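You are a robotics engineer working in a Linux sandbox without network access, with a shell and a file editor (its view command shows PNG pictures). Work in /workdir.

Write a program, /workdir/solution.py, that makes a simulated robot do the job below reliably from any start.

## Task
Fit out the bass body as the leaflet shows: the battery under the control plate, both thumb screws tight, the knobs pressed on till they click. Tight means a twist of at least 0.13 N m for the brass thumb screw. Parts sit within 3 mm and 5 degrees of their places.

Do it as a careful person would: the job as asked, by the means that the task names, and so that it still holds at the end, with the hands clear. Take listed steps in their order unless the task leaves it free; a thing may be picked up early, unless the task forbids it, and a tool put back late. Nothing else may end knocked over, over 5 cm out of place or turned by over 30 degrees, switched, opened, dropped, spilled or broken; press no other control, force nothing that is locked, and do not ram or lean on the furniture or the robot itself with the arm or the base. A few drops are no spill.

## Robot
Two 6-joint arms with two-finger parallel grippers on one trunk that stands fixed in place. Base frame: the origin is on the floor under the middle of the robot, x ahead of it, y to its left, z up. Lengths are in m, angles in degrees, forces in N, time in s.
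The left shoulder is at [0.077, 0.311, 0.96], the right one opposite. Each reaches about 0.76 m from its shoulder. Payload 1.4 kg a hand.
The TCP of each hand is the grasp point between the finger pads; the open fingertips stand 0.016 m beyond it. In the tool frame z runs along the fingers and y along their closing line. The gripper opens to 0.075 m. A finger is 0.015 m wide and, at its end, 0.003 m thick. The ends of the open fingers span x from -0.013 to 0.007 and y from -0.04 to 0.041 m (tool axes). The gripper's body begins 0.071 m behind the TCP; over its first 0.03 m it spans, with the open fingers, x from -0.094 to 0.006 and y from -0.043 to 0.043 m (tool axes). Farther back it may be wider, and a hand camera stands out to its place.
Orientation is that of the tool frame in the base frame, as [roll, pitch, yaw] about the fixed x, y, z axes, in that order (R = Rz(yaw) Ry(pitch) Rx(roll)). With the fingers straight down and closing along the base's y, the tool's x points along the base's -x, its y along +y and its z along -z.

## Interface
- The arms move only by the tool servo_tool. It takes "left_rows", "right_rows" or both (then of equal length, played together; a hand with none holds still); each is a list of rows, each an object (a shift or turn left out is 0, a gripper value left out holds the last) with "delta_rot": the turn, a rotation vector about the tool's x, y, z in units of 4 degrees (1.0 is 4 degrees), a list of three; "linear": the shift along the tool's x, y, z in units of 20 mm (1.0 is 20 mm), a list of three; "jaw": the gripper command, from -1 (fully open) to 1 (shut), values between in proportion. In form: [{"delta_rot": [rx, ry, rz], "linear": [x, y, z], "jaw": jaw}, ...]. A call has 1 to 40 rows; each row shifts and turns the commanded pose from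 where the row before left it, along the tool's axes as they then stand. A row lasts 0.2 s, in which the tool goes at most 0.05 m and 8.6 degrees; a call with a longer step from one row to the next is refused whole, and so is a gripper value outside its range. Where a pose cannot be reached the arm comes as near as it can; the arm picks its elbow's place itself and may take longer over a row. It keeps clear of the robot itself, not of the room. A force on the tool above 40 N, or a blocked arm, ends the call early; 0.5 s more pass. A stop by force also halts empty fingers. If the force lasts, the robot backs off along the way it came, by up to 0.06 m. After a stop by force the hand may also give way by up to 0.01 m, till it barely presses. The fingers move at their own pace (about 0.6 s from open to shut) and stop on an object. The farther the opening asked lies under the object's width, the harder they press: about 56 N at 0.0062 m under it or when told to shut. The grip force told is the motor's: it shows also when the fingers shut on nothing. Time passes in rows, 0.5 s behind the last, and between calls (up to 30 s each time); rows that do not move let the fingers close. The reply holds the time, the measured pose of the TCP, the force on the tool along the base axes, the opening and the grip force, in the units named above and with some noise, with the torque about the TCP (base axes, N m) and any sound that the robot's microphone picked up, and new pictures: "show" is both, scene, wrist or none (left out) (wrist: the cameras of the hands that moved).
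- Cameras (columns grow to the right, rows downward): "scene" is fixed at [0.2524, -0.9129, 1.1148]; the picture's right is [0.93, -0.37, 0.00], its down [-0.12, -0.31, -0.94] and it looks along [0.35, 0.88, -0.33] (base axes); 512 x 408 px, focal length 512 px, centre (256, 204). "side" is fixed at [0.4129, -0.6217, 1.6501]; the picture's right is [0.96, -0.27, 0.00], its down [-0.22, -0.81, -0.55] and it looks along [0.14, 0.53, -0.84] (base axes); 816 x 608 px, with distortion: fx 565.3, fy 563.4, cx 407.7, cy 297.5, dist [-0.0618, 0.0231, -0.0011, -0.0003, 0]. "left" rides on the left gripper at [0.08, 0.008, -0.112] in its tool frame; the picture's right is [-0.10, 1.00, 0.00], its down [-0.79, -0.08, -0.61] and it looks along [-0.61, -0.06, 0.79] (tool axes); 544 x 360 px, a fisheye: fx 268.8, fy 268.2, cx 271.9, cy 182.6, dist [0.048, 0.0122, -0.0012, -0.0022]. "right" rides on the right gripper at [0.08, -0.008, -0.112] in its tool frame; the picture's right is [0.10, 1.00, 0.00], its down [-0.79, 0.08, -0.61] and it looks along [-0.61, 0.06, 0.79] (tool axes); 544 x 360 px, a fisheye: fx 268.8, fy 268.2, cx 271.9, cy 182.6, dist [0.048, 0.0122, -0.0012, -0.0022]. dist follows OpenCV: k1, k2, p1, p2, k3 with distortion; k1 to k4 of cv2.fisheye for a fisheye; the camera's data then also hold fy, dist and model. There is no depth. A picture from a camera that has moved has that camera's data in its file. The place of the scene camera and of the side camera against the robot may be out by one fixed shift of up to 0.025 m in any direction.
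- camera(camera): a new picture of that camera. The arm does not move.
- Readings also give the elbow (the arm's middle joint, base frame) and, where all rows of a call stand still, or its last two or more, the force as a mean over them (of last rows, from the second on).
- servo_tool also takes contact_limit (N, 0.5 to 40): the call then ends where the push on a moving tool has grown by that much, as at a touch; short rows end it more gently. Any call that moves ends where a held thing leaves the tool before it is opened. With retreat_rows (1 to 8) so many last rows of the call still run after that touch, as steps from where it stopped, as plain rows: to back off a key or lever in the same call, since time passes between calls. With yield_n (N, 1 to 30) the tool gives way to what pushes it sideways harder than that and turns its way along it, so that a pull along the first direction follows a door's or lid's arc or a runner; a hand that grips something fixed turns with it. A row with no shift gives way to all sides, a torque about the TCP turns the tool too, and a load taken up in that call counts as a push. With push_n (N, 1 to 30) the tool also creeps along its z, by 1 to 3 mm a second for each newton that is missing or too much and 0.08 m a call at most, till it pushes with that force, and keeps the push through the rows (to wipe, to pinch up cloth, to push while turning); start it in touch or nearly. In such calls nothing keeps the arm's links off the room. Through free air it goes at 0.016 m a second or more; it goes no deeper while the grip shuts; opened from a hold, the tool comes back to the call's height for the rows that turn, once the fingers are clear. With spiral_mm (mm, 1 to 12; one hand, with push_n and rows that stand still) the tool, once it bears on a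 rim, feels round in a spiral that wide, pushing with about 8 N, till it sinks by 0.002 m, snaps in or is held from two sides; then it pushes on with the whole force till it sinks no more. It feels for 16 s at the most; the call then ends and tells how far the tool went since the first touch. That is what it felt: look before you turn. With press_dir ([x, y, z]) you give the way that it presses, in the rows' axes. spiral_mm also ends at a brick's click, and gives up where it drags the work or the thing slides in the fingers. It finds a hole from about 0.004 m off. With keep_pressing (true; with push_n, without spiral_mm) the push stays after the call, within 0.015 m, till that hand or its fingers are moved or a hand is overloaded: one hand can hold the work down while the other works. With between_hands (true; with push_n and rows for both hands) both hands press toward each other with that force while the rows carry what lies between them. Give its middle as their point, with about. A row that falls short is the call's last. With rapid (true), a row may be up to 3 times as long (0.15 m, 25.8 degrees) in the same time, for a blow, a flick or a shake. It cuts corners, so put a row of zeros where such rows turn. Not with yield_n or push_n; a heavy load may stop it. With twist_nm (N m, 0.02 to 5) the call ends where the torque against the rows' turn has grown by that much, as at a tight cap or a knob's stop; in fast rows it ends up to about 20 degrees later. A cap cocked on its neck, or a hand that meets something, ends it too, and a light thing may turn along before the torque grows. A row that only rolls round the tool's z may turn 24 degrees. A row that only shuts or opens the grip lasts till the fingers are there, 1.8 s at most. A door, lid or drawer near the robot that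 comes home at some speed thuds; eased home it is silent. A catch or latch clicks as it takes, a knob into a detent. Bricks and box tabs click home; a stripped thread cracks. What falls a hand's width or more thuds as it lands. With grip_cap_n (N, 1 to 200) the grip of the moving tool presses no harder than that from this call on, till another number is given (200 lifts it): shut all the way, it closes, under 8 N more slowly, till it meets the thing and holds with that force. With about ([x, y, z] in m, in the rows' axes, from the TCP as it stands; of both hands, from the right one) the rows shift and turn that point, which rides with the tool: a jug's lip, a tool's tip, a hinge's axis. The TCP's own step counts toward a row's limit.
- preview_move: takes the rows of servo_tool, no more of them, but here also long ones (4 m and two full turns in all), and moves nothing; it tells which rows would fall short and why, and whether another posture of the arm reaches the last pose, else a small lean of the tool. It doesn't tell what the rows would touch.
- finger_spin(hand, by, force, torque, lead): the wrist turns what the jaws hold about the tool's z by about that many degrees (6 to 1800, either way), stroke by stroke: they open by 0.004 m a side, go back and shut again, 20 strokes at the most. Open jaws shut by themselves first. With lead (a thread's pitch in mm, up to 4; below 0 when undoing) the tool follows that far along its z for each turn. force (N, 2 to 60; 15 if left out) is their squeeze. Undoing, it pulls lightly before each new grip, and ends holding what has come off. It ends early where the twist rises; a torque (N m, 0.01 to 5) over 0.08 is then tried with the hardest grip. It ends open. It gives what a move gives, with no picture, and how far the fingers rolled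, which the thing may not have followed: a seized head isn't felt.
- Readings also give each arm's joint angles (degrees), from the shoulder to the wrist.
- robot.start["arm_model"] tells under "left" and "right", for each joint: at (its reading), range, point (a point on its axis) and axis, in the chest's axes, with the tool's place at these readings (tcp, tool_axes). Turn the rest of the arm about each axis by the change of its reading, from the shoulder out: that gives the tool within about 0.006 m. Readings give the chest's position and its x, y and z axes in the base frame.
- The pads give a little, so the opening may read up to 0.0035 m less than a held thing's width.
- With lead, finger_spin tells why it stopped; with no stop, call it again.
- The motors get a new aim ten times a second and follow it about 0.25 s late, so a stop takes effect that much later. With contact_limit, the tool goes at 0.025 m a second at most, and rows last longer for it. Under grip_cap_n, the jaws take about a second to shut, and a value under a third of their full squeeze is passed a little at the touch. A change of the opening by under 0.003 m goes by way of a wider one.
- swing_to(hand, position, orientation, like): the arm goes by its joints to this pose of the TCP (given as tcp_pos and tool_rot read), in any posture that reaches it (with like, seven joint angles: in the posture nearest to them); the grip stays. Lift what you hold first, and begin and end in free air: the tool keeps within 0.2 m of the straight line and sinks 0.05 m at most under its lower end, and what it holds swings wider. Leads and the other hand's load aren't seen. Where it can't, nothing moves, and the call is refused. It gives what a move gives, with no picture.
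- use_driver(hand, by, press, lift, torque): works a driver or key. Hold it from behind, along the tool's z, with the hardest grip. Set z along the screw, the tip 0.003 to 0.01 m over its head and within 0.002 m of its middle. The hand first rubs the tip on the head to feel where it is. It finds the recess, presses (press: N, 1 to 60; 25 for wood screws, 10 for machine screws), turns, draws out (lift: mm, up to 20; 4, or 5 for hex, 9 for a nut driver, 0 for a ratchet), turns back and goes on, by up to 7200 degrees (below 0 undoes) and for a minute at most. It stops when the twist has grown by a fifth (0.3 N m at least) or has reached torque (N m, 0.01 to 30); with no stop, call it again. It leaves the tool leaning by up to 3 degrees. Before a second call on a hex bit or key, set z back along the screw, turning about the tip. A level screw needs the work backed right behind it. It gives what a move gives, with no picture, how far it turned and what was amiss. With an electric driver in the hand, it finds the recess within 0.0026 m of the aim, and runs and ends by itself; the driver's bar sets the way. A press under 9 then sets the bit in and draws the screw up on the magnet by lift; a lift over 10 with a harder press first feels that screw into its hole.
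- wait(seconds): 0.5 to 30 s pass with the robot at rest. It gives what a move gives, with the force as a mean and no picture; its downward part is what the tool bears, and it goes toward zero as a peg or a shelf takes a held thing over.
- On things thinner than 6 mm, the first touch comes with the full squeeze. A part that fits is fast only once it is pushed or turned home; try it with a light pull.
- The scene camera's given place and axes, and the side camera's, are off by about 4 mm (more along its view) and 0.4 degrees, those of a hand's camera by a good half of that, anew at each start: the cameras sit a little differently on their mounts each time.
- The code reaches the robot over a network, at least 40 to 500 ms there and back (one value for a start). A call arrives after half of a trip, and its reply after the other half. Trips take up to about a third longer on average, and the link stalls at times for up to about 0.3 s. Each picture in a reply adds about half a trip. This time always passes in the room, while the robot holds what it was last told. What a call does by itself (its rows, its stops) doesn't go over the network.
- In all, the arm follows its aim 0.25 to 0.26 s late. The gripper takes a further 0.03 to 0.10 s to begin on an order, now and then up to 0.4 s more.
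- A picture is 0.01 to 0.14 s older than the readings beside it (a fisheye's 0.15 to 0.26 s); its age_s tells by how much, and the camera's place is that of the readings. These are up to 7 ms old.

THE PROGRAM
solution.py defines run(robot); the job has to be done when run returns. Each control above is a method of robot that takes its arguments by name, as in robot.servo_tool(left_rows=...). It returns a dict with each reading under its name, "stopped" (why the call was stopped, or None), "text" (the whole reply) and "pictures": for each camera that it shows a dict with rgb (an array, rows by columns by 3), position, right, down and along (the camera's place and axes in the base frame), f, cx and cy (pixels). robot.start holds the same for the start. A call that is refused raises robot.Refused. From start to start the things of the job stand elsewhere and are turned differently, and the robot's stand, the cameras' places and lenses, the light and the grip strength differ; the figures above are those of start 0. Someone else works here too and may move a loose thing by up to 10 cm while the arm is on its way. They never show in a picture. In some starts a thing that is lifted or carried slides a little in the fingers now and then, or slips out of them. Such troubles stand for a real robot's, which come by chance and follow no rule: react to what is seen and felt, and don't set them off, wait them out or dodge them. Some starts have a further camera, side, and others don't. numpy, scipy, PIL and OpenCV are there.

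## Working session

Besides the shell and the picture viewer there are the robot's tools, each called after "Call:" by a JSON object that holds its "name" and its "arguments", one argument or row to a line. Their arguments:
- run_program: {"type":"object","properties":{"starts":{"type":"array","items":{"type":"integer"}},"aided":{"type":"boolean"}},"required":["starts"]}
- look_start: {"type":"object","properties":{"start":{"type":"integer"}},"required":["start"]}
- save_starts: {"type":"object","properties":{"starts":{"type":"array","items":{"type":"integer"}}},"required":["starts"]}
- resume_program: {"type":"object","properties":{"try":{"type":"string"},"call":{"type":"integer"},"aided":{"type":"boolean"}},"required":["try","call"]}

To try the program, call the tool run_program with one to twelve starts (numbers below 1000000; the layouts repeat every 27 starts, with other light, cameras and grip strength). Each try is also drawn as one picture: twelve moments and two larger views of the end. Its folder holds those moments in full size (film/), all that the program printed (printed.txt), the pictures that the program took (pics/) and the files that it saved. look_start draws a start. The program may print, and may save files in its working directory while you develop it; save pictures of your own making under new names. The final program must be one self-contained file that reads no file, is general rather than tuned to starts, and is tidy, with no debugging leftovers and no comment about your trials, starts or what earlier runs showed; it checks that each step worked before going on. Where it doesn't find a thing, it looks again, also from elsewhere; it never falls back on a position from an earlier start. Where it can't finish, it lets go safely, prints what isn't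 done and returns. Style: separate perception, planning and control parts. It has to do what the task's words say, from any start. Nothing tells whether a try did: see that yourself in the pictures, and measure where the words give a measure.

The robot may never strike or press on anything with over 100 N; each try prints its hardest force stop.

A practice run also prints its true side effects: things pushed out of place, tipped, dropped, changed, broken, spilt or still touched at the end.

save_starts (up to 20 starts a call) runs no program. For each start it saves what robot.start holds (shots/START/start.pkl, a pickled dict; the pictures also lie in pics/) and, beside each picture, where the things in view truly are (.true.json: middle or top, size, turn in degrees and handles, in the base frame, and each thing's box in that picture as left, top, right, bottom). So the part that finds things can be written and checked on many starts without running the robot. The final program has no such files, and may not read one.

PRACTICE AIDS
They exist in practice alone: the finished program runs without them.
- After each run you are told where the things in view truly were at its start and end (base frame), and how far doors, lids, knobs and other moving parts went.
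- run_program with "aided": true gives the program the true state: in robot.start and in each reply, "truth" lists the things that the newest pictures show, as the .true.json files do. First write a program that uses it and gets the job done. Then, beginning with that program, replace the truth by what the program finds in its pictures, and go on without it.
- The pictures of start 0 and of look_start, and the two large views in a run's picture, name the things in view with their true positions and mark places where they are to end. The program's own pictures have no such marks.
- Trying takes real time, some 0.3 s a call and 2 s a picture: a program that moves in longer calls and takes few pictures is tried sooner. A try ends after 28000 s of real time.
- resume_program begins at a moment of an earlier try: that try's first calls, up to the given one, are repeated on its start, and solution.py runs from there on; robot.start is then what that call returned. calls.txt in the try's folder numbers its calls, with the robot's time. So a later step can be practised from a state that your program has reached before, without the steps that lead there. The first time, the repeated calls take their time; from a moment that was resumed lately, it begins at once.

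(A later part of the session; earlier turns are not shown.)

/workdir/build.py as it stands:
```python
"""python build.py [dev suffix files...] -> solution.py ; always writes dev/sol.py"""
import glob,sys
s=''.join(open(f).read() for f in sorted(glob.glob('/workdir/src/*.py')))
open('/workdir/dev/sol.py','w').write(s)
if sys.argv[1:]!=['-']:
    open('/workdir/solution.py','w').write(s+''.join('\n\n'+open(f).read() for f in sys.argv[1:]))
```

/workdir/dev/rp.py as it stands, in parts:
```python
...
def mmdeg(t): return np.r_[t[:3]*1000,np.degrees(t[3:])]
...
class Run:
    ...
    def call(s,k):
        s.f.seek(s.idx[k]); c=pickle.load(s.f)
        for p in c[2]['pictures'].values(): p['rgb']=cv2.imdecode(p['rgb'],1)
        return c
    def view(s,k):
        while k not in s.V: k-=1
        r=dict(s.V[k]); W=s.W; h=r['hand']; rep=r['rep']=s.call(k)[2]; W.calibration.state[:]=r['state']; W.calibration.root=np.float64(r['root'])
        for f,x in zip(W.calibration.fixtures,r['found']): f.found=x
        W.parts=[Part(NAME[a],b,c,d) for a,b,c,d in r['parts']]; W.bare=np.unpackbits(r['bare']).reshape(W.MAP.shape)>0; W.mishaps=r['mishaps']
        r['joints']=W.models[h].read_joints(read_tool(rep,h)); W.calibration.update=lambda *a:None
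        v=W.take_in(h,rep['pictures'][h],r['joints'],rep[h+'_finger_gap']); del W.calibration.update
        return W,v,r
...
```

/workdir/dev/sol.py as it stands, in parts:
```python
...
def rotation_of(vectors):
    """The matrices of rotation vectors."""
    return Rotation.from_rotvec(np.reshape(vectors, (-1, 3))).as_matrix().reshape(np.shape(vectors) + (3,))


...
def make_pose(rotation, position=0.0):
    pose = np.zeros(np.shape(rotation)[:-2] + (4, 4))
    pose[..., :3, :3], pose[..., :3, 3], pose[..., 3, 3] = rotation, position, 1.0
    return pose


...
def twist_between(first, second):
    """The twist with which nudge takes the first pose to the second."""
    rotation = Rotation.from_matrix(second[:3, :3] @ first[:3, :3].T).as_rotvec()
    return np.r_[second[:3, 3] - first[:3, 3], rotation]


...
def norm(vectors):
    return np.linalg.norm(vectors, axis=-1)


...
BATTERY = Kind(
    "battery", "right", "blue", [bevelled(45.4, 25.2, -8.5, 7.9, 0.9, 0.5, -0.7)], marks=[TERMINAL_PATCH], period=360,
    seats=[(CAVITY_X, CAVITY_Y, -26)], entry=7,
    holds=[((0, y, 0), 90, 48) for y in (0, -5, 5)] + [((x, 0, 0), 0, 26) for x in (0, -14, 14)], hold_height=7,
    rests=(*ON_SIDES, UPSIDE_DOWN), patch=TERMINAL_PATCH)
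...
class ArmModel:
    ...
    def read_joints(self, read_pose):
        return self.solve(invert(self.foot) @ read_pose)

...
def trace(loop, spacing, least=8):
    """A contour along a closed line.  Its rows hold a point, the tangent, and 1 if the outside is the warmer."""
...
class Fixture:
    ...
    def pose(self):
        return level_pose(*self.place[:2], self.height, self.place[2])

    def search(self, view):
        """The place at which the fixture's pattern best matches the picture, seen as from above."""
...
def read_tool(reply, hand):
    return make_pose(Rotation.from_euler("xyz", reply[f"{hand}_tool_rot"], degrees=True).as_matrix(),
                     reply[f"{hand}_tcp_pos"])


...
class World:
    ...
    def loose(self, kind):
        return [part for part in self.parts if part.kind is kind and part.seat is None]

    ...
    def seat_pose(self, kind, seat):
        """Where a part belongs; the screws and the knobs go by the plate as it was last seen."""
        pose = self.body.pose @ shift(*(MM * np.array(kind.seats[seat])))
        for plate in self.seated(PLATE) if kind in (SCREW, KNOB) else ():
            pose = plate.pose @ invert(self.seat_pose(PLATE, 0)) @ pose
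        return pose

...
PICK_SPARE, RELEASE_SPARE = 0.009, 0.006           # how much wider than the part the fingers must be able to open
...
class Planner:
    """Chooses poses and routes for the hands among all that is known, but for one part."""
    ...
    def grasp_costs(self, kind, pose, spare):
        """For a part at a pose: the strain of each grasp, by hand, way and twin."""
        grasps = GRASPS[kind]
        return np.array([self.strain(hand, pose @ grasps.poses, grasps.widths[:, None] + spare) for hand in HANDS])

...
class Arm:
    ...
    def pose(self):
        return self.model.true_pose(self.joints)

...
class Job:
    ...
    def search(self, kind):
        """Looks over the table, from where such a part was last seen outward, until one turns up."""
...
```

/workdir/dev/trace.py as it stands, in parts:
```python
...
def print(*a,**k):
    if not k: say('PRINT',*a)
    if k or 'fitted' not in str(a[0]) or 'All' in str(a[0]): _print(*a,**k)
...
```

```bash
cd /workdir
cat > dev/pk.py <<'E'
import re,collections,numpy as np
for s in (10,12,25):
    cur=None;out=[]
    for l in open(f'/workdir/runs/013_start{s}/trace.txt'):
        if 'PICK' in l:
            t=l.split(); cur=None
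            if 'seat None' not in l: cur=dict(h=' '.join([t[0],t[2],t[3],'s'+t[5],t[6]]+t[12:14]),z=[]); out.append(cur)
        elif ' push ' in l and cur is not None:
            v=[float(x) for x in re.search(r'\[(.*?)\]',l).group(1).split()]; cur['z'].append(v[2]-7)
        elif 'PRINT' in l: cur=None
    print('---',s)
    for c in out: print(c['h'],'|',' '.join('%d'%round(z) for z in c['z'][:16]))
E
python dev/pk.py | cut -c1-110
```

```text
--- 10
36 saddle l s0 w22 r0.42 t42 | 7 7 1 1 4 2 5 2 2 2 1 4 2 1 4 2
227 saddle l s0 w15 r0.42 t0 | -2 -2 -2 3 2 2 2 -2 -3 -2 2 2 2 2 3 2
412 saddle l s0 w22 r0.42 t0 | -2 -2 -2 2 1 0 2 0 3 -1 -1 2 0 3 2 -1
591 saddle l s0 w15 r0.42 t12 | -1 -1 -1 -1 2 2 2 -1 -1 -1 2 3 2 -1 3 3
770 saddle l s0 w22 r0.42 t18 | -1 -1 -1 3 -1 3 3 2 3 3 3 3 3 3 3 0
972 saddle r s0 w22 r0.36 t48 | 1 2 0 4 1 1 4 4 4 1 4 5 4 5 5 4
1158 saddle r s0 w22 r0.37 t0 | -2 -3 -2 2 -3 -2 2 2 2 -2 2 1 -2 2 2 2
1348 saddle r s0 w22 r0.37 t-24 | -2 2 -2 -3 -3 2 -2 -2 2 -3 2 2 -3 2 2 -2
1513 saddle r s0 w22 r0.37 t18 | 0 -1 -1 2 -1 2 3 3 3 -1 3 3 2 3 -1 3
1680 cream l s0 w55 r0.56 t24 | 1 0 0 0 1 0 0 1 10 1 1 1 0 0 0 0
1884 cream l s0 w28 r0.56 t42 | 0 -1 0 0 0 0 8 0 0 -1 8 10 1 7 9 0
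2069 cream l s0 w55 r0.55 t48 | 0 0 0 0 0 10 0 0 0 0 9 0 0 0 2 0
2245 cream l s0 w28 r0.56 t30 | 0 1
2308 cream r s0 w28 r0.52 t18 | 8 0 0 0 0 0 0 0 11 0 0 10 0 10 10 0
2513 cream r s0 w28 r0.52 t48 | 8 -2 -1 -1 -2 -2 -1 -2 9 -2 10 -1 -1 9 8 10
2713 cream r s0 w55 r0.52 t12 | -2 -2 -2 9 0 -1 -1 -1 9 -1 9 9 -1 10 -1 -1
2912 cream r s0 w28 r0.52 t-36 | 8 -2 -2 8 -2 -2 8 -2 9 -2 -2 8 -2 6 7 -2
3103 cream r s0 w28 r0.52 t12 | -2 -2 9 9
3175 long l s0 w20 r0.44 t54 | 8 7 8 2 8 8 2 9 7 1 9 2 9 8 2 8
3344 long l s0 w20 r0.45 t-6 | 0 -1 -1 10 0 -1 0 -1 10 -1 2 9 -1 10 0 -1
3518 long l s0 w20 r0.45 t24 | -2 6 -3 1 3 8 3 6 12 12 10 4 4 12 12 11
3692 long l s0 w20 r0.43 t-12 | 4 -2 -2 7 -2 9 7 -2 9 -2 -2 9 -2 0 9 -3
3871 long l s0 w20 r0.44 t54 | 0 9 8 0 -1 10 -1 8 0 0 9 0 7 12 0 8
4058 long r s0 w20 r0.41 t54 | 4 5 5 5 5 5 7 6 11 6 6 6 6 11 6 5
4233 long r s0 w20 r0.44 t-12 | 1 0 10 -1 -1 -1 -1 -1 10 -1 0 -1 -1 9 -2 -2
4422 long r s0 w20 r0.43 t24 | 0 -1 0 -1 0 10 8 -1 10 -1 -1 10 0 10 9 0
4621 long r s0 w20 r0.44 t54 | 8 7 7 8 7 7 9 2 12 8 0 9 2 12 9 2
4790 rest r s0 w14 r0.54 t24 | -1 -3 1 5 6 -2 -2 5 -2 5 -2 -1 5 -2 6 6
4974 rest r s0 w64 r0.54 t24 | -1 -2 0 6 5 -3 -3 5 5 5 5 5 2 5 1 6
5158 rest r s0 w64 r0.53 t48 | 8 6 -1 6 6 6 6 7 6 7 -1 5 -1 7 7 0
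5334 rest r s0 w14 r0.53 t42 | 
5362 rest r s0 w14 r0.53 t54 | 0 -1 -1 -1 -1 -1 -2 -1 6 7 6 6 6 -2 6 -1
5548 rest r s0 w14 r0.54 t18 | 6 6 -2 -2 5 -2 -2 5 1 6 6 -2 5 -2 6 6
5747 rest r s0 w64 r0.54 t18 | 6 -2 6 -2 -2 6 6 5 -2 -2 6 6 6 6 -3 6
5960 rest l s0 w64 r0.45 t12 | 6 -2 -1 -1 -2 6 6 6 -2 6 6 -1 6 6 6 6
6135 rest l s0 w64 r0.45 t48 | 
6149 battery l s0 w48 r0.49 t36 | 0 0 -1 -1 0 0 -1 4 0 -1 4 -1 -1 4 0 0
6374 battery l s0 w48 r0.49 t12 | 7 6 5 3 4 6 4 8 4 4 10 4 6 9 4 7
6562 battery r s0 w48 r0.36 t0 | 1 1 1 1 1 0 2 0 0 2 3 3 4 1 4 4
6721 battery r s0 w48 r0.36 t30 | 4 -2 -1 -1 -1 -1 -1 4 -2 4 4 -1 4 -1 3 4
6880 battery r s0 w48 r0.36 t0 | 0 0 -1 0 -1 -1 0 4 0 4 3 0 4 3 2 -2
7044 battery r s0 w48 r0.36 t30 | -1 -1 -1 -2 4 -1 -1 -1 -2 -1 -1 -1 4 4 4 -1
7188 battery r s0 w48 r0.36 t0 | -1 -1 3 0 -1 0 1 -1 -1 0 3 1 -1 2 3 3
7375 battery l s0 w48 r0.49 t6 | -1 -1 -1 0 -1 -1 -1 -1 3 -1 -1 -1 5 -1 5 -1
--- 12
36 saddle l s0 w22 r0.38 t42 | 1 1 3 1 3 1 3 1 3 1 1 3 1 3 3 1
220 saddle l s0 w15 r0.38 t0 | -2 -2 -2 -2 -2 2 3 3 3 3 3 3 2 3 3 3
389 saddle l s0 w22 r0.38 t0 | -2 -2 1 2 -1 2 3 -2 2 2 2 2 2 2 2 3
565 saddle l s0 w22 r0.38 t-24 | -3 -3 -3 1 -4 0 0 -4 0 0 0 -1 -1 0 -1 0
756 saddle l s0 w15 r0.38 t-18 | 0 -2 -2 -2 1 2 -2 3 2 -2 2 2 2 2 3 2
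945 saddle l s0 w22 r0.38 t18 | 0 0 0 3 5 5 2 5 5 2 6
1090 saddle r s0 w22 r0.41 t0 | -4 -4
1130 saddle r s0 w22 r0.41 t42 | -1 4 6 1 1 6 1 1 6 1 6 1 1 6 1 6
1304 saddle r s0 w22 r0.42 t-12 | 0 -1 -1 -5 0
1370 saddle l s1 w22 r0.36 t48 | 0 0 0 4 0 3 3
1477 cream l s0 w55 r0.53 t18 | 1 0 9 9 0 9 9 0 9 2 9 0 0 9 0 1
1661 cream l s0 w28 r0.53 t18 | 8 0 0 0 0 0 -1 -1 0 0 10 1 0 9 0 0
1864 cream l s0 w55 r0.52 t48 | -1 8 9 10 0 10 0 7 11 0 10 10 0 10 10 10
2043 cream l s0 w28 r0.53 t42 | 0 0 8 -1 -1 -1 -1 8 10 0 8 -1 -1 10 0 10
2233 cream l s0 w28 r0.53 t-36 | -2 -2 -3 -3 -3 2
2287 cream l s1 w55 r0.47 t0 | -1 0 -1 0 10 0 11 0 -1 -1 0 11 11 0 -1 11
2499 cream l s1 w28 r0.47 t-6 | 10 0 1 0 0 0 0 0 0 0 0 0 10 0 10 10
2699 cream l s1 w28 r0.47 t-42 | 0 -3 6 -1 -2 -2 -2 -2 -2 0 7 -2 -2 6 0 7
2879 cream l s1 w28 r0.47 t54 | 
2885 cream l s1 w55 r0.47 t48 | -1 -1 6 7 6 7 -1 9 7 -1 9 7 8 8 -1 8
3064 long l s0 w20 r0.41 t-12 | -1 -1 -1 -1 -2 9 9 -2 4 -1 9 9 -2 9 9 9
3248 long l s0 w20 r0.41 t24 | 0 -1 0 -1 -1 10 0 -1 -1 -1 9 0 -1 11 0 11
3417 long l s0 w20 r0.41 t54 | 0 1 0 1 1 -1 7 8 8 8 9 1 9 8 8 6
3608 long r s0 w20 r0.48 t0 | -1 -1 0 -1 0 10 0 11 -1 0 -1 11 -1 10 11 9
3808 long r s0 w20 r0.47 t54 | 0 8 0 8 8 10 9 0 12 9 0 12 -1 10 9 -1
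3967 long r s0 w20 r0.47 t24 | 0 0 -1 -1 0 10 9 0 10 0 -1 0 11 0 10 10
4157 long r s0 w20 r0.48 t0 | 10 1 1 1 1 0 1 1 1 12 1 11 1 1 11 1
4328 long r s0 w20 r0.47 t48 | 0 10 0 10 0 0 9 0 10 10 0 12 8 10 10 0
4504 rest r s0 w64 r0.58 t36 | 0 -2 0 6 -2 -2 -2 6 6 -2 5 6 -2 6 -1 3
4701 rest l s0 w14 r0.42 t24 | -1 -2 6 -2 -2 6 -2 6 -2 -1 6 -1 6 6 -2 6
4885 rest l s0 w64 r0.42 t30 | -1 6 -1 -2 -1 -1 6 -1 -1 6 6 6 -1 -1 6 6
5089 rest l s0 w64 r0.43 t-12 | -3 4 4 -4 1
5150 battery r s0 w48 r0.40 t24 | 0 2 3 0 0 3 -1 3 -1 3 3 -1 3 3 0 3
5319 battery r s0 w48 r0.40 t6 | 3 -2 3 -3 -2 4 -2 3 3 3 3 -3 -2 3 -2 3
5516 battery l s0 w48 r0.45 t30 | 2 2 2 3 2 2 4 2 1 1 2 4 1 2 4 4
5686 battery l s0 w48 r0.45 t6 | 5 4 3 2 5 4 5 5 1 5 6 5 4 3 5 5
5887 battery l s0 w48 r0.45 t36 | 1 0 0 0 0 0 0 4 0 4 5 0 4 0 0 6
6056 battery l s0 w48 r0.45 t6 | 0 -1 5 5 5 7 6 5 7 6 7 6 6 6 6 7
6266 battery r s0 w48 r0.40 t36 | -1 -1 -1 5 -1 -1 -1 -1 5 -1 -1 4 -1 4 -1 -1
--- 25
36 saddle l s0 w22 r0.43 t18 | 1 0 3 3 3 3 3 1 3 3 2 3 5 5 4 5
206 saddle l s0 w15 r0.44 t0 | 0 0 -1 -1 0 -1 1 1 -1 4 3 4 2 4 4 4
395 saddle l s0 w22 r0.44 t-12 | 1 1 2 1 0 2 2 0 2 2 1 2 0 2 2 2
605 saddle l s0 w15 r0.43 t36 | -2 1 -2 2 -2 3 2 3 2 -2 3 2 3 2 -2 3
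784 saddle l s0 w22 r0.43 t42 | 2 4 3 3 4 4 4 4 4 3 4 3 3 4 4 4
973 saddle r s0 w22 r0.42 t0 | -2 -2 -2 -2 -2 -2 1 -2 2 -2 3 2 2 2 2 2
1147 saddle r s0 w22 r0.42 t42 | 0 2 0 4 0 0 3 0 5 4 0 3 3 5 6 5
1341 saddle r s0 w22 r0.42 t-12 | -3 0 1 1 4 4 4 3 0 3 3 8 -1 3 3 3
1554 saddle r s0 w22 r0.42 t18 | -1 3 -1 3 -1 -1 4 3 4 3 4 4 4 4 3 4
1746 cream l s0 w55 r0.58 t42 | -1 -1 -1 -1 -1 9 -1 -1 -1 -1 10 9 -1 10 6 -1
1932 cream l s0 w28 r0.58 t48 | 0 0 -1 -1 -1 10 10 10 11 0 10 0 6 -1 5 -1
2116 cream l s0 w28 r0.58 t-30 | 8 6 8 -1 -2 8 -2 7 8 -2 8 -1 -2 9 -2 8
2301 cream l s0 w55 r0.58 t30 | -1 -2 -2 -2 -2 9 -1 0 9 0 10 9 -1 11 9 -1
2514 cream r s0 w28 r0.58 t48 | 10 -1 8 9 0 0 8 0 9 9 -1 10 -1 12 -1 -1
2693 cream r s0 w28 r0.58 t42 | 2 1 1 1 2 1 1 1 10 2 1 10 2 10 10 2
2878 cream r s0 w28 r0.57 t-18 | 8 10 10 10 10 10 10 11 11 10 10 10 11 10 10 11
3093 cream l s0 w28 r0.58 t42 | 10 0 0 0 0 0 1 1 10 12 1 1 0 10 10 9
3296 cream l s0 w28 r0.58 t54 | -2 -1 4 7 0 2 10 -2 0 4 0 10 0 0 10 -1
3481 long l s0 w20 r0.47 t0 | 0 -1 0 9 -1 9 0 -1 10 0 -1 11 10 -1 11 -2
3670 long l s0 w20 r0.46 t42 | 5 0 0 0 1 2 2 12 2 2 11 2 2 2 5 12
3851 long l s0 w20 r0.47 t18 | 11 2 2 2 11 2 2 12 2 11 12 2 11 5 11 11
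4085 long r s0 w20 r0.49 t42 | 1 0 0 0 0 1 10 0 0 0 0 10 0 12 11 0
4264 long r s0 w20 r0.49 t6 | 0 0 0 0 0 0 0 0 0 0 0 0 0 11 0 0
4473 long r s0 w20 r0.49 t54 | 9 8 0 10 0 10 10 0 0 9 0 9 8 11 9 9
4657 long r s0 w20 r0.49 t18 | 0 -1 0 10 0 -1 -1 11 11 11 0 -1 0 11 11 0
4861 long r s0 w20 r0.47 t-6 | -1 -2 -2 -1 0 -2 -1 10 10 -1 10 -1 -2 9 -1 9
5065 rest r s0 w14 r0.59 t36 | 0 -1 -1 -1 0 0 -1 0 -1 0 0 0 0 0 7 7
5259 rest r s0 w64 r0.59 t42 | 1 1 5 5 4 3 1 5 5 6 8 8 8 3 3 8
5469 rest r s0 w14 r0.59 t54 | -2 -2 -2 4 -3 -2 5 -1 4 -2 5 3 -2 5 3 5
5703 rest l s0 w64 r0.48 t0 | 5 5 -3 5 -1 5 5 -3 5 5 -3 5 -2 5 5 5
5887 rest l s0 w14 r0.48 t6 | 6 -2 -2 -3 -2 5 5 5 -2 6 6 2 -2 5 5 5
6072 rest l s0 w64 r0.47 t42 | -1 -1 0 -1 -1 7 6 -1 0 -1 6 7 -1 7 7 7
6246 rest l s0 w64 r0.48 t-12 | 5 5 -3 -2 5 5 -2 5 5 -3 2
```

```bash
cd /workdir && cat > dev/pk2.py <<'E'
import re,collections,numpy as np,sys
np.set_printoptions(suppress=True,precision=1,linewidth=200)
def arrs(l): return [np.array([float(x) for x in m.split()]) for m in re.findall(r'\[([-\d. ]+)\]',l)]
for s in (10,12,25):
    cur=None;out=[]
    for l in open(f'/workdir/runs/013_start{s}/trace.txt'):
        if 'PICK' in l:
            t=l.split(); cur=None
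            if 'seat None' not in l and re.search(sys.argv[1],l): cur=dict(h=' '.join([t[0],t[2][:3],t[3],t[6]]+t[13:14]),z=[],f=[],c=None); out.append(cur)
        elif cur is None: continue
        elif ' push ' in l: cur['z'].append(arrs(l)[0][2]-7)
        elif ' fit ' in l and 'TRUE' in l: a=arrs(l); cur['f'].append((a[2],int(re.search(r'tilt(\d+)',l).group(1)),'STRAYED' in l,a[0],a[1]))
        elif 'PRINT' in l: cur=None
    print('---',s)
    for c in out:
        if c['f']: print(c['h'],'lo%.1f'%min(c['z']),'first',c['f'][0][0],'S'*c['f'][0][2],'d',c['f'][0][3+c['f'][0][2]][:3],'mean',np.mean([f[0] for f in c['f']],0),' '.join('%d%s'%(f[1],'S'*f[2]) for f in c['f'][:8]))
E
python dev/pk2.py 'saddle|battery' | sed -E 's/  */ /g; s/\[ /[/g'
```

```text
--- 10
36 sad l w22 t42 lo1.0 first [0.5 -12.1 -1. ] S d [0.1 10.4 7.1] mean [0.8 -13.8 -1.4] 0S 10 10S 12 12 12 12 12
227 sad l w15 t0 lo-2.6 first [0.4 -2.4 1.4] d [-0. -0.1 0.2] mean [0.1 -2.2 1.5] 0 1 1 1 1 1 1 1
412 sad l w22 t0 lo-2.5 first [0.8 -0.7 3. ] d [-0.1 -2.1 0.5] mean [0.6 -0.4 2.4] 0 1 0 1 1 1 1 0
591 sad l w15 t12 lo-1.3 first [0.4 -1.5 2. ] S d [1.8 -0.3 1.9] mean [-0.2 -2. 1.6] 0S 6 6 6 6 6 6 6
770 sad l w22 t18 lo-0.8 first [0.6 -0.9 1.4] d [-0.1 0.5 -0.1] mean [0.8 -1.1 1. ] 1 1 1 1 1 1 1 0
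972 sad r w22 t48 lo0.5 first [1.1 -2.6 0.4] d [-0.1 1.3 1.9] mean [0.7 -1. 0. ] 0 1 1 1 1 1 1 1
1158 sad r w22 t0 lo-2.8 first [0.7 -2.5 1.5] d [-0.1 1.8 0.6] mean [0.8 -2.7 1.8] 0 1 1 1 1 1 1 1
1348 sad r w22 t-24 lo-2.9 first [1. -1.7 1.4] d [0. 0.3 0.1] mean [0.7 -2.1 1.9] 1 1 0 1 1 1 1 0
1513 sad r w22 t18 lo-0.9 first [0.7 -2.6 1.5] d [-0.2 0.3 -0.1] mean [0.7 -2.7 1.1] 1 1 0 1 1 1 1 1
6149 bat l w48 t36 lo-0.8 first [1. -3.2 0.5] d [0.9 -0.4 1.6] mean [1.5 -2.8 0.2] 0 2 1 1 1 1 1 1
6374 bat l w48 t12 lo3.1 first [1.2 -2.5 0.5] S d [0.8 0.3 3. ] mean [1. -1.9 0.5] 1S 5 4 5 4 4 4 4
6562 bat r w48 t0 lo0.5 first [1.2 -2.6 1.6] d [0.6 -1.1 -0.1] mean [1.3 -2.5 0.9] 1 1 1 1 1 1 1 1
6721 bat r w48 t30 lo-1.7 first [1.8 -2.5 0.3] d [0.7 0.5 0.2] mean [1.5 -3. 0.4] 1 1 1 1 1 1 1 1
6880 bat r w48 t0 lo-1.7 first [1.3 -3.5 1.4] d [0.6 0.8 0.4] mean [1.6 -3.5 1. ] 0 1 1 1 1 1 1 1
7044 bat r w48 t30 lo-1.5 first [1.7 -3.6 0.7] d [0.7 2.9 2.1] mean [1.4 -3.6 0.4] 1 1 1 1 1 1 1 1
7188 bat r w48 t0 lo-1.4 first [1.7 -3.5 1.7] d [0.7 2.2 0.9] mean [1.6 -3.8 1.6] 0 1 1 1 1 1 2 1
7375 bat l w48 t6 lo-1.3 first [0.7 -2.5 0.6] d [0.8 0.4 0.7] mean [1. -2.4 0.7] 1 1 1 1 1 1 1 1
--- 12
36 sad l w22 t42 lo0.9 first [0.2 3.1 1.3] d [-0.1 0.2 0.5] mean [0.3 3. 1. ] 1 1 1 1 1 1 2 1
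220 sad l w15 t0 lo-2.0 first [0.3 0.1 0.8] d [1.8 -0.1 0.6] mean [0. 0.6 1. ] 1 0 0 0 0 0 1 0
389 sad l w22 t0 lo-2.2 first [-0.5 1.3 1.9] d [0.1 -1.1 0.3] mean [0.2 1.3 1.4] 1 1 1 1 1 1 1 1
565 sad l w22 t-24 lo-3.8 first [0.2 1.2 2.9] d [-0. -0.5 0.2] mean [0.1 1.3 4.1] 1 1 1 1S 5 5 5 5
756 sad l w15 t-18 lo-2.4 first [-1.1 0.4 3.1] S d [0.9 -0.3 -0.8] mean [-0.1 0.7 2.1] 1S 11 11 11 11S 3 3 3
945 sad l w22 t18 lo-0.4 first [-0.1 1.2 0.7] d [-0.1 -1.8 0.8] mean [0.1 -0.4 -1.1] 0 1 1 1 1S 1 0 1
1090 sad r w22 t0 lo-4.5 first [0.1 -0.7 5.9] S d [0.1 3.4 -1. ] mean [0.3 -1. 5.9] 0S 18 18S
1130 sad r w22 t42 lo-0.7 first [0.5 -0.9 0.8] d [0.1 0.8 0.7] mean [0.9 12.3 -1.1] 2 2S 12S 12 12 13 12 12
1304 sad r w22 t-12 lo-4.9 first [-0.1 3.5 4. ] d [0.3 0.6 0. ] mean [0.3 -0.6 4.7] 2 2S 8 8
1370 sad l w22 t48 lo0.0 first [0.4 2.5 1. ] d [0. 0.8 -0.4] mean [0.6 2.7 0.2] 1 1 1 1 1 1 1 1
5150 bat r w48 t24 lo-0.9 first [0.1 -3.4 2.3] d [0.7 2.1 2. ] mean [0.1 -3.3 2.4] 1 1 1 1 1 1 1 1
5319 bat r w48 t6 lo-2.8 first [-0.2 -2.2 2.9] d [0.8 1. 1. ] mean [-0.1 -1.8 2.4] 1 0 1 0 1 0 0 1
5516 bat l w48 t30 lo1.1 first [0.5 2. 1.3] S d [0.6 -2.1 2.5] mean [0.3 1.8 1. ] 1S 3 4 4 4 4 4 4
5686 bat l w48 t6 lo1.3 first [-0.3 0.5 0.3] S d [0.9 0.3 2.5] mean [-0.4 -0.1 -0.1] 4S 6 6 6 5 6 6 6
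5887 bat l w48 t36 lo-0.4 first [-0.1 -0.1 -0.3] d [0.9 0.5 0. ] mean [-0.4 -0.1 -0.1] 4 4 4 4 4 3 4 4
6056 bat l w48 t6 lo-1.3 first [0.1 1.7 2.2] d [0.7 0.9 0.2] mean [-0.1 -0.4 -0.7] 2 2 2S 5 5 5 5 5
6266 bat r w48 t36 lo-1.4 first [0.2 0.4 0.2] d [0.7 -1.7 0.6] mean [0. -0.4 0.2] 1 2 1 1 1 1 1 0
--- 25
36 sad l w22 t18 lo-0.2 first [1.2 0.6 3.2] d [-0.4 0.7 -0.3] mean [0.6 1.5 1. ] 1 1 1S 2 2 2 2 2
206 sad l w15 t0 lo-1.4 first [-1.7 0.8 4. ] d [1.7 -0.3 0.6] mean [-0.3 0.4 2.2] 0 0 0 0 0 0 0 0
395 sad l w22 t-12 lo0.2 first [0.7 0.4 1.4] d [-0. -2. 0.3] mean [0.5 0.7 1.7] 1 0 1 0 0 0 0 1
605 sad l w15 t36 lo-2.2 first [0.8 -0. 2.5] d [0. 0. 0.] mean [0.6 -0.1 1.8] 2 2 2 2 2 2 2 2
784 sad l w22 t42 lo1.7 first [1. 1.2 2.7] d [-0. -2.4 2.2] mean [0.7 0.3 0.6] 1 1S 2 2 3 2 2 2
973 sad r w22 t0 lo-2.2 first [0.2 0.1 1.8] d [-0. 0.9 0.4] mean [0.6 -0.3 1.6] 0 0 0 1 0 1 0 0
1147 sad r w22 t42 lo-0.1 first [0.4 -1.1 1.1] d [-0.1 0.4 0.8] mean [0.4 0.4 0.4] 0 1 1 1 1 0 1 1S
1341 sad r w22 t-12 lo-3.0 first [0.8 -0.9 3.1] d [-0. 2.2 0.4] mean [0.7 0.5 2.2] 1 0 0 0 1S 8 8 8
1554 sad r w22 t18 lo-1.4 first [0.5 0.2 0.7] d [0.2 1. 0.3] mean [0.3 0.2 0.8] 0 1 1 1 1 1 1 1
```

```bash
cd /workdir && python build.py - && cd dev && cat > hold1.py <<'E'
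from rp import *
np.set_printoptions(suppress=True,precision=1,linewidth=200)
import re
for s in (10,12,25):
    R=Run('013',s); D=[];G=[]
    for l in open(R.d+'trace.txt'):
        if 'gripped' in l:
            k=int(l.split()[0]); h='left' if 'left_rows' in R.call(k)[1] else 'right'
            P=[read_tool(R.call(j)[2],h) for j in (k-2,k-1,k)]
            D.append(np.r_[mmdeg(twist_between(P[0],P[1]))[:3],mmdeg(twist_between(P[0],P[2]))[:3]])
    print(s,len(D),np.mean(D,0),np.std(D,0))
    # gap series jumps
    prev=None
    for k in sorted(R.V):
        r=R.V[k]
        if not r['held']: prev=None; continue
        rep=R.call(k)[2]; T=rep.get('truth') or []
        c=[t for t in T if r['held'][0] in t['name']]
        if not c: continue
        est=(r['tool']@r['held'][1])[:3,3]
        t=min(c,key=lambda t:norm(t['centre']-r['tool'][:3,3]))
        z=(t['centre'][2]-r['tool'][2,3])*1000
        if prev is not None and abs(z-prev)>2.8 and norm(t['centre']-est)<.04: print('  jump',k,r['held'][0],'%.1f'%(z-prev),'tilt',t['tilt'],end=';')
        prev=z
    print()
E
time python hold1.py 2>&1 | cut -c1-1500
```

```text
10 50 [-0.2  0.1 -1.4 -0.2  0.  -1.4] [0.8 0.7 1.1 0.8 0.7 1.1]

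12 42 [-0.1  0.1 -1.4 -0.1  0.1 -1.4] [0.9 0.8 1.  1.  0.8 1. ]

25 92 [-1.5  0.9 10.1 -1.5  0.9 10.5] [1.7 1.1 9.6 1.6 1.1 9.9]

real	0m8.139s
user	0m6.448s
sys	0m0.374s
```

```bash
cd /workdir && for s in 10 12 25; do echo "--- $s"; N=3000 W=200 ./tt 013 $s 'PRINT|CRASH|!' | grep -v "go into its seat" | cut -c1-200; done
```

```text
--- 10
2274 ! servo_tool {'left hand out of reach, approached as far as the arm can': "row 6 (row 6: the arm can't take that pose from this posture; short by 0.004 m and 0.0 degrees)"}
2275 PRINT cream pickup: the arm fell short of a pose
3160 ! servo_tool {'stopped': 'stopped in row 2 (right hand): the force on the tool passed its limit at 40 N (the readings are from after the stop); the commanded pose is now the measured one', 'stopp
3160 PRINT cream pickup: stopped in row 2 (right hand): the force on the tool passed its limit at 40 N (the readings are from after the stop); the commanded pose is now the measured one
5335 ! servo_tool {'right hand out of reach, approached as far as the arm can': 'row 2 (row 2: joint 4 at its end (1 is at the shoulder); short by 0.009 m and 1.0 degrees)'}
5336 PRINT thumb rest: the arm fell short of a pose
6136 ! servo_tool {'left hand out of reach, approached as far as the arm can': 'row 3 (row 3: joint 4 at its end (1 is at the shoulder); short by 0.007 m and 0.0 degrees)'}
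6137 PRINT thumb rest: the arm fell short of a pose
6370 PRINT battery: the fingers didn't get down beside it
7175 PRINT battery
--- 12
1058 ! servo_tool {'stopped': 'stopped in row 5 (left hand): the force on the tool passed its limit at 40 N (the readings are from after the stop); the commanded pose is now the measured one', 'stoppe
1058 PRINT saddle: stopped in row 5 (left hand): the force on the tool passed its limit at 40 N (the readings are from after the stop); the commanded pose is now the measured one
1116 ! servo_tool {'stopped': 'stopped in row 4 (right hand): the force on the tool passed its limit at 43 N (the readings are from after the stop); the commanded pose is now the measured one', 'stopp
1116 PRINT saddle: stopped in row 4 (right hand): the force on the tool passed its limit at 43 N (the readings are from after the stop); the commanded pose is now the measured one
1365 PRINT saddle: fitted
1464 ! servo_tool {'stopped': 'stopped in row 5 (left hand): the force on the tool passed its limit at 40 N (the readings are from after the stop); the commanded pose is now the measured one', 'stoppe
1464 PRINT saddle: stopped in row 5 (left hand): the force on the tool passed its limit at 40 N (the readings are from after the stop); the commanded pose is now the measured one
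2283 PRINT cream pickup: fitted
2880 ! servo_tool {'left hand out of reach, approached as far as the arm can': 'row 2 (row 2: joint 4 at its end (1 is at the shoulder); short by 0.006 m and 1.0 degrees)'}
2881 PRINT cream pickup: the arm fell short of a pose
4498 ! servo_tool {'right hand out of reach, approached as far as the arm can': 'row 2 (row 2: joint 4 at its end (1 is at the shoulder); short by 0.005 m and 1.0 degrees)'}
4499 PRINT long pickup: the arm fell short of a pose
5145 PRINT thumb rest: fitted
--- 25
4079 ! servo_tool {'left hand out of reach, approached as far as the arm can': 'row 3 (row 3: the arm is stretched; short by 0.007 m and 1.0 degrees)'}
4080 PRINT long pickup: the arm fell short of a pose
5669 ! servo_tool {'stopped': 'stopped in row 14 (right hand): the arm was blocked; the commanded pose is now the measured one', 'stopped in row 14 (right hand)': 'the arm was blocked; the commanded p
5669 PRINT thumb rest: stopped in row 14 (right hand): the arm was blocked; the commanded pose is now the measured one
6359 PRINT thumb rest: fitted
6497 PRINT battery: it needs too many grasps
6638 PRINT battery: it needs too many grasps
6779 PRINT battery: it needs too many grasps
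6915 PRINT battery: it needs too many grasps
7056 PRINT battery: it needs too many grasps
7192 PRINT battery: it needs too many grasps
7338 PRINT battery: it needs too many grasps
7474 PRINT battery: it needs too many grasps
7615 PRINT battery: it needs too many grasps
7615 PRINT NOT DONE: 4 x saddle, 2 x cream pickup, 1 x long pickup, 1 x battery, 1 x control plate, 2 x thumb screw, 3 x knob
```

```bash
cd /workdir/dev && cat > ev.py <<'E'
"ev.py RUN start:call[:before] ... : calls leading up to an event"
from rp import *
np.set_printoptions(suppress=True,precision=0,linewidth=200)
RS={}
for a in sys.argv[2:]:
    s,k,*b=map(int,a.split(':')); R=RS.setdefault(s,None) or Run(sys.argv[1],s); RS[s]=R; print('--',a)
    for j in range(k-(b[0] if b else 2),k+1):
        name,kw,rep=R.call(j); h=kw.get('hand') or ('left' if 'left_rows' in kw else 'right'); m=R.W.models[h]; T=read_tool(rep,h)
        print(j,name[:5],h[0],len(kw.get(h+'_rows',())),T[:3,3]*1000,m.read_joints(T),'F',np.array(rep[h+'_wrist_force']),'gap%.1f'%(rep[h+'_finger_gap']*1000),rep.get('heard') or '')
E
python ev.py 013 10:2274 10:3160:3 10:5335:1 12:1058:3 12:1116:3 12:1464 25:4079:1 25:5669 | sed -E 's/\. / /g; s/  */ /g'; cd ..; awk '$1>=6360 && $1<=6425' runs/013_start25/trace.txt | grep -v look | sed -E 's/  */ /g' | cut -c1-170
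```

```text
-- 10:2274
2272 servo l 1 [520 -30 816.] [-32 75 8 81 24 53.] F [ 0 -0 -0.] gap27.4 
2273 servo l 8 [517 -28 786.] [-32 73 19 72 24 52.] F [ 0 -0 -1.] gap27.4 
2274 servo l 6 [520 -28 827.] [-32 77 3 85 24 52.] F [ 0 -1 -1.] gap27.4 
-- 10:3160:3
3157 servo r 8 [526 -14 797.] [ 32 71 20 78 -12 -57.] F [4 2 3.] gap27.1 
3158 servo r 6 [525 -15 832.] [ 32 74 6 89 -12 -57.] F [-10 -7 -1.] gap27.1 
3159 servo r 2 [513 -22 814.] [ 32 74 11 88 -12 -57.] F [-33 -19 -7.] gap27.1 
3160 servo r 2 [507 -25 796.] [ 32 76 10 89 -12 -57.] F [-2 -1 0.] gap27.1 
-- 10:5335:1
5334 servo r 2 [ 509 -297 801.] [ 4 70 23 94 3 -23.] F [ 1 -1 -1.] gap74.8 
5335 servo r 28 [ 554 -289 808.] [ 4 73 14 91 3 -23.] F [-14 -2 -2.] gap38.0 
-- 12:1058:3
1055 servo l 2 [322 17 805.] [-45 29 96 40 16 44.] F [-1 -0 1.] gap21.0 
1056 servo l 2 [319 17 798.] [-45 29 97 39 15 43.] F [-4 4 1.] gap21.0 
1057 servo l 1 [321 19 796.] [-45 30 97 39 16 44.] F [-1 -1 1.] gap21.0 
1058 servo l 5 [321 18 791.] [-45 30 97 38 16 44.] F [ 1 -2 0.] gap21.0 
-- 12:1116:3
1113 servo r 5 [322 22 815.] [ 57 65 34 96 9 -28.] F [-3 -5 -1.] gap21.1 
1114 servo r 2 [322 22 815.] [ 57 65 34 96 9 -28.] F [ 1 1 -1.] gap21.1 
1115 servo r 8 [342 45 787.] [ 62 81 12 101 25 -21.] F [-8 -6 24.] gap21.1 
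1116 servo r 14 [347 51 796.] [ 62 81 11 102 27 -22.] F [-2 -4 1.] gap21.1 
-- 12:1464
1462 servo l 1 [323 39 802.] [-31 22 120 7 42 48.] F [ 1 -0 3.] gap20.8 
1463 servo l 1 [321 39 798.] [-31 23 120 7 42 48.] F [-2 0 1.] gap20.8 
1464 servo l 5 [322 39 792.] [-31 24 120 5 43 48.] F [ 0 -0 1.] gap20.8 
-- 25:4079:1
4078 servo l 2 [ 477 -154 758.] [-51 79 18 53 -21 -34.] F [-2 2 -0.] gap44.4 
4079 servo l 5 [ 477 -155 774.] [-51 82 6 63 -20 -34.] F [-5 4 2.] gap44.4 
-- 25:5669
5667 servo r 15 [424 238 741.] [62 85 13 43 30 32.] F [-0 3 10.] gap12.7 
5668 servo r 28 [424 239 741.] [62 87 11 44 31 32.] F [-0 1 11.] gap12.7 
5669 servo r 14 [428 243 748.] [62 86 12 42 32 33.] F [ 1 2 -1.] gap12.7 
6365 fit battery 1.21/1.00 [-0. -0.1 -0.1 0. 0. 0.1] 1.23/1.00 [ 0.4 0.2 -2.1 9.8 -3.3 0. ] TRUE [-0.5 -1.5 -0.5] yaw+0 tilt0 z0.733
6365 found battery(535,-248,733 y-89 t0 s1.05) TRUE [-0.5 -1.5 -0.5] yaw+0 tilt0 z0.733
6365 PICK battery r seat None pinch w30 r0.48 t-3 j6:64 m28 > r0.40 t-3 j6:-42 m41 [17.9 1.8 6.4] [ 404. -462. 728.5]
6367 confirm True [1.0, 1.09] [ 0.8 0.5 0.6 0.1 0. -0.2] TRUE [-1.2 -2.1 -1.1] yaw+0 tilt0 z0.733
6371 descend [-0.1 -0.7 -0.6] trim [-1.6 4. -4.4]
6374 gripped 25.2 57.2
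6379 descend [-0.7 -1.5 -1.5] trim [ -4.9 6.8 -10.6]
6380 push [-1.3 0.1 0.4] [1.1, -0.1, 0.4] gap25.2
6383 == inspect battery(402,-462,728 y0 t0 s1.05)
6387 fit battery 1.17/1.00 [-0. 0. 0.3 -0.4 -0.1 0. ] 1.20/1.00 [-0.5 -0.2 0.2 -5.6 10.3 -0.7] TRUE [-1.9 -1.4 -1.1] yaw+0 tilt0 z0.728
6387 found battery(397,-469,729 y20 t0 s1.04) TRUE [-1.9 -1.4 -1.1] yaw+0 tilt0 z0.728
6387 PICK battery r seat None pinch w30 r0.39 t12 j6:-35 m59 > r0.39 t12 j6:-14 m61 [17. 0.6 7.5] [ 404. -462. 728.5]
6389 confirm True [1.0, 1.08] [-0.6 1. -0.5 -0.1 0.3 0.5] TRUE [-1.3 -2.5 -0.6] yaw+0 tilt0 z0.728
6393 descend [-0.4 -0.7 -0.4] trim [ -4.8 7.2 -12.1]
6396 gripped 24.9 53.4
6401 descend [-1.1 -0.1 -0. ] trim [ -2. 6.1 -10.5]
6402 push [ 0.5 -0.1 0.8] [-2.0, 0.0, 0.4] gap24.9
6405 == inspect battery(404,-462,728 y0 t0 s1.04)
6409 fit battery 1.18/1.00 [-0. 0. 0.3 -0.1 0.1 0. ] 1.28/1.00 [-0.2 0.1 -0.2 0.8 9.8 0.3] TRUE [-1.6 -1.5 -1.2] yaw+0 tilt0 z0.728
6409 found battery(405,-461,729 y-9 t0 s1.08) TRUE [-1.6 -1.5 -1.2] yaw+0 tilt0 z0.728
6409 PICK battery r seat None pinch w30 r0.39 t18 j6:-24 m64 > r0.39 t18 j6:-34 m64 [ 8.6 -0.8 8.8] [ 404. -462. 728.5]
6411 confirm True [1.0, 1.23] [-0. 1. -0.5 0.2 0.4 -0.1] TRUE [-1.6 -2.5 -0.6] yaw+0 tilt0 z0.728
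6415 descend [-1. 0.2 0.3] trim [ -4. 7. -11.2]
6418 gripped 25.1 52.6
6423 descend [-0.2 0.4 -1.1] trim [ -2.1 5.9 -10.3]
6424 push [ 0.9 -1. 1.3] [-0.8, 1.2, 2.2] gap25.1
```

```bash
cd /workdir/dev && cat > drift.py <<'E'
from rp import *
np.set_printoptions(suppress=True,precision=1,linewidth=200)
R=Run('013',10); h='left'; m=R.W.models[h]; A=None; E=[]
for j in range(1,2275):
    name,kw,rep=R.call(j)
    if name=='swing_to':
        if kw['hand']==h: A=make_pose(Rotation.from_euler('xyz',kw['orientation'],degrees=True).as_matrix(),kw['position'])
        continue
    if h+'_rows' not in kw: continue
    for r in kw[h+'_rows']: A=A@make_pose(rotation_of(np.radians(np.array(r['delta_rot'])*4)),np.array(r['linear'])*.02)
    J=np.array(rep[h+'_joint angles'])[[0,1,3,4,5,6]]-[0,0,0,0,90,0]
    E.append(np.r_[mmdeg(twist_between(A,read_tool(rep,h))),m.read_joints(read_tool(rep,h))-m.read_joints(A)])
    if j>2268: print(j,m.read_joints(A),m.read_joints(read_tool(rep,h)),J)
E=np.array(E)
for c in np.array_split(E,10): print(np.median(c,0))
R=Run('013',25); W,v,r=R.view(6367); print([(p.kind.name,np.int32(p.pose[:3,3]*1000).tolist(),p.seat) for p in W.parts])
p=W.loose(BATTERY)[0]; P=Planner(W,p); print(P.grasp_costs(BATTERY,p.pose,PICK_SPARE).min(),P.grasp_costs(BATTERY,W.seat_pose(BATTERY,0),RELEASE_SPARE).min(),W.seat_pose(BATTERY,0)[:3,3]*1000)
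E
python drift.py
```

```text
2269 [-33.2  67.   25.5  68.5  23.7  51.4] [-32.   73.7  11.8  79.1  23.9  53. ] [ 32.   73.6  25.7  65.2 -23.9 -53. ]
2270 [-33.2  66.8  22.5  71.8  23.7  51.4] [-32.   75.9   3.8  84.6  23.9  53. ] [ 32.   77.4  14.6  72.4 -23.9 -53. ]
2271 [-33.2  66.9  24.7  69.4  23.7  51.4] [-32.   76.2   8.1  81.9  23.9  53. ] [ 32.   75.8  22.7  67.7 -23.9 -53. ]
2272 [-33.2  67.5  24.   69.4  23.6  51.3] [-32.1  75.4   8.1  80.7  23.9  52.5] [ 32.1  75.1  22.7  66.4 -23.8 -52.5]
2273 [-33.3  68.7  28.3  63.9  23.6  51.2] [-32.1  73.3  19.1  72.4  23.8  52.4] [ 32.1  73.4  32.7  58.8 -23.8 -52.4]
2274 [-33.2  67.4  21.1  72.4  23.6  51.3] [-31.9  76.7   3.2  84.5  23.9  52.4] [ 31.9  77.8  14.6  72.  -23.9 -52.5]
[-0.5  1.8  0.2  0.3  0.2 -0.1  0.2 -0.2  0.1  0.4  0.1  0.2]
[ 0.3  4.4  0.9  0.1  0.  -0.2  0.4 -0.6  0.9 -0.3  0.1  0.6]
[ 0.6  3.8  0.7 -0.2  0.2 -0.   0.4 -0.5  0.9 -0.4  0.3  0.5]
[ 0.6  3.5  1.8 -0.   0.3 -0.   0.5 -0.3  0.3  0.2  0.3  0.5]
[ 2.6  4.   2.7  0.3  0.8 -0.   0.7  0.2 -0.8  1.2  0.4  0.6]
[ 3.7  4.3  2.4  0.7  0.9  0.1  0.9  0.5 -1.5  2.1  0.6  0.7]
[ 2.5  6.6 -5.3  1.   1.4 -0.1  0.7  2.2 -3.2  2.7  0.3  0.7]
[ 3.   9.9 -3.6  1.1  1.7  0.   1.1  2.  -3.5  3.9  0.4  1.2]
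[ 4.5 10.1 -2.5  1.1  2.2 -0.2  1.3  2.1 -4.4  5.2  0.7  1.4]
[ 3.1 11.  -0.2  1.4  2.5 -0.1  1.4  0.3 -2.   4.   1.4  1.1]
[('long pickup', [410, -75, 773], None), ('cream pickup', [519, 296, 737], None), ('saddle', [418, -168, 727], None), ('long pickup', [495, -149, 732], None), ('thumb screw', [417, -182, 729], None), ('knob', [437, -344, 734], None), ('knob', [476, -422, 729], None), ('saddle', [397, 476, 727], None), ('saddle', [296, 228, 727], None), ('saddle', [440, 311, 732], None), ('cream pickup', [394, 397, 732], None), ('thumb rest', [494, 104, 770], 0), ('thumb screw', [325, -184, 730], None), ('control plate', [616, -292, 744], None), ('thumb screw', [299, -283, 729], None), ('battery', [535, -248, 733], None), ('knob', [380, -290, 734], None)]
3.5558913978494254e-09 inf [410.1 -63.6 736. ]
```

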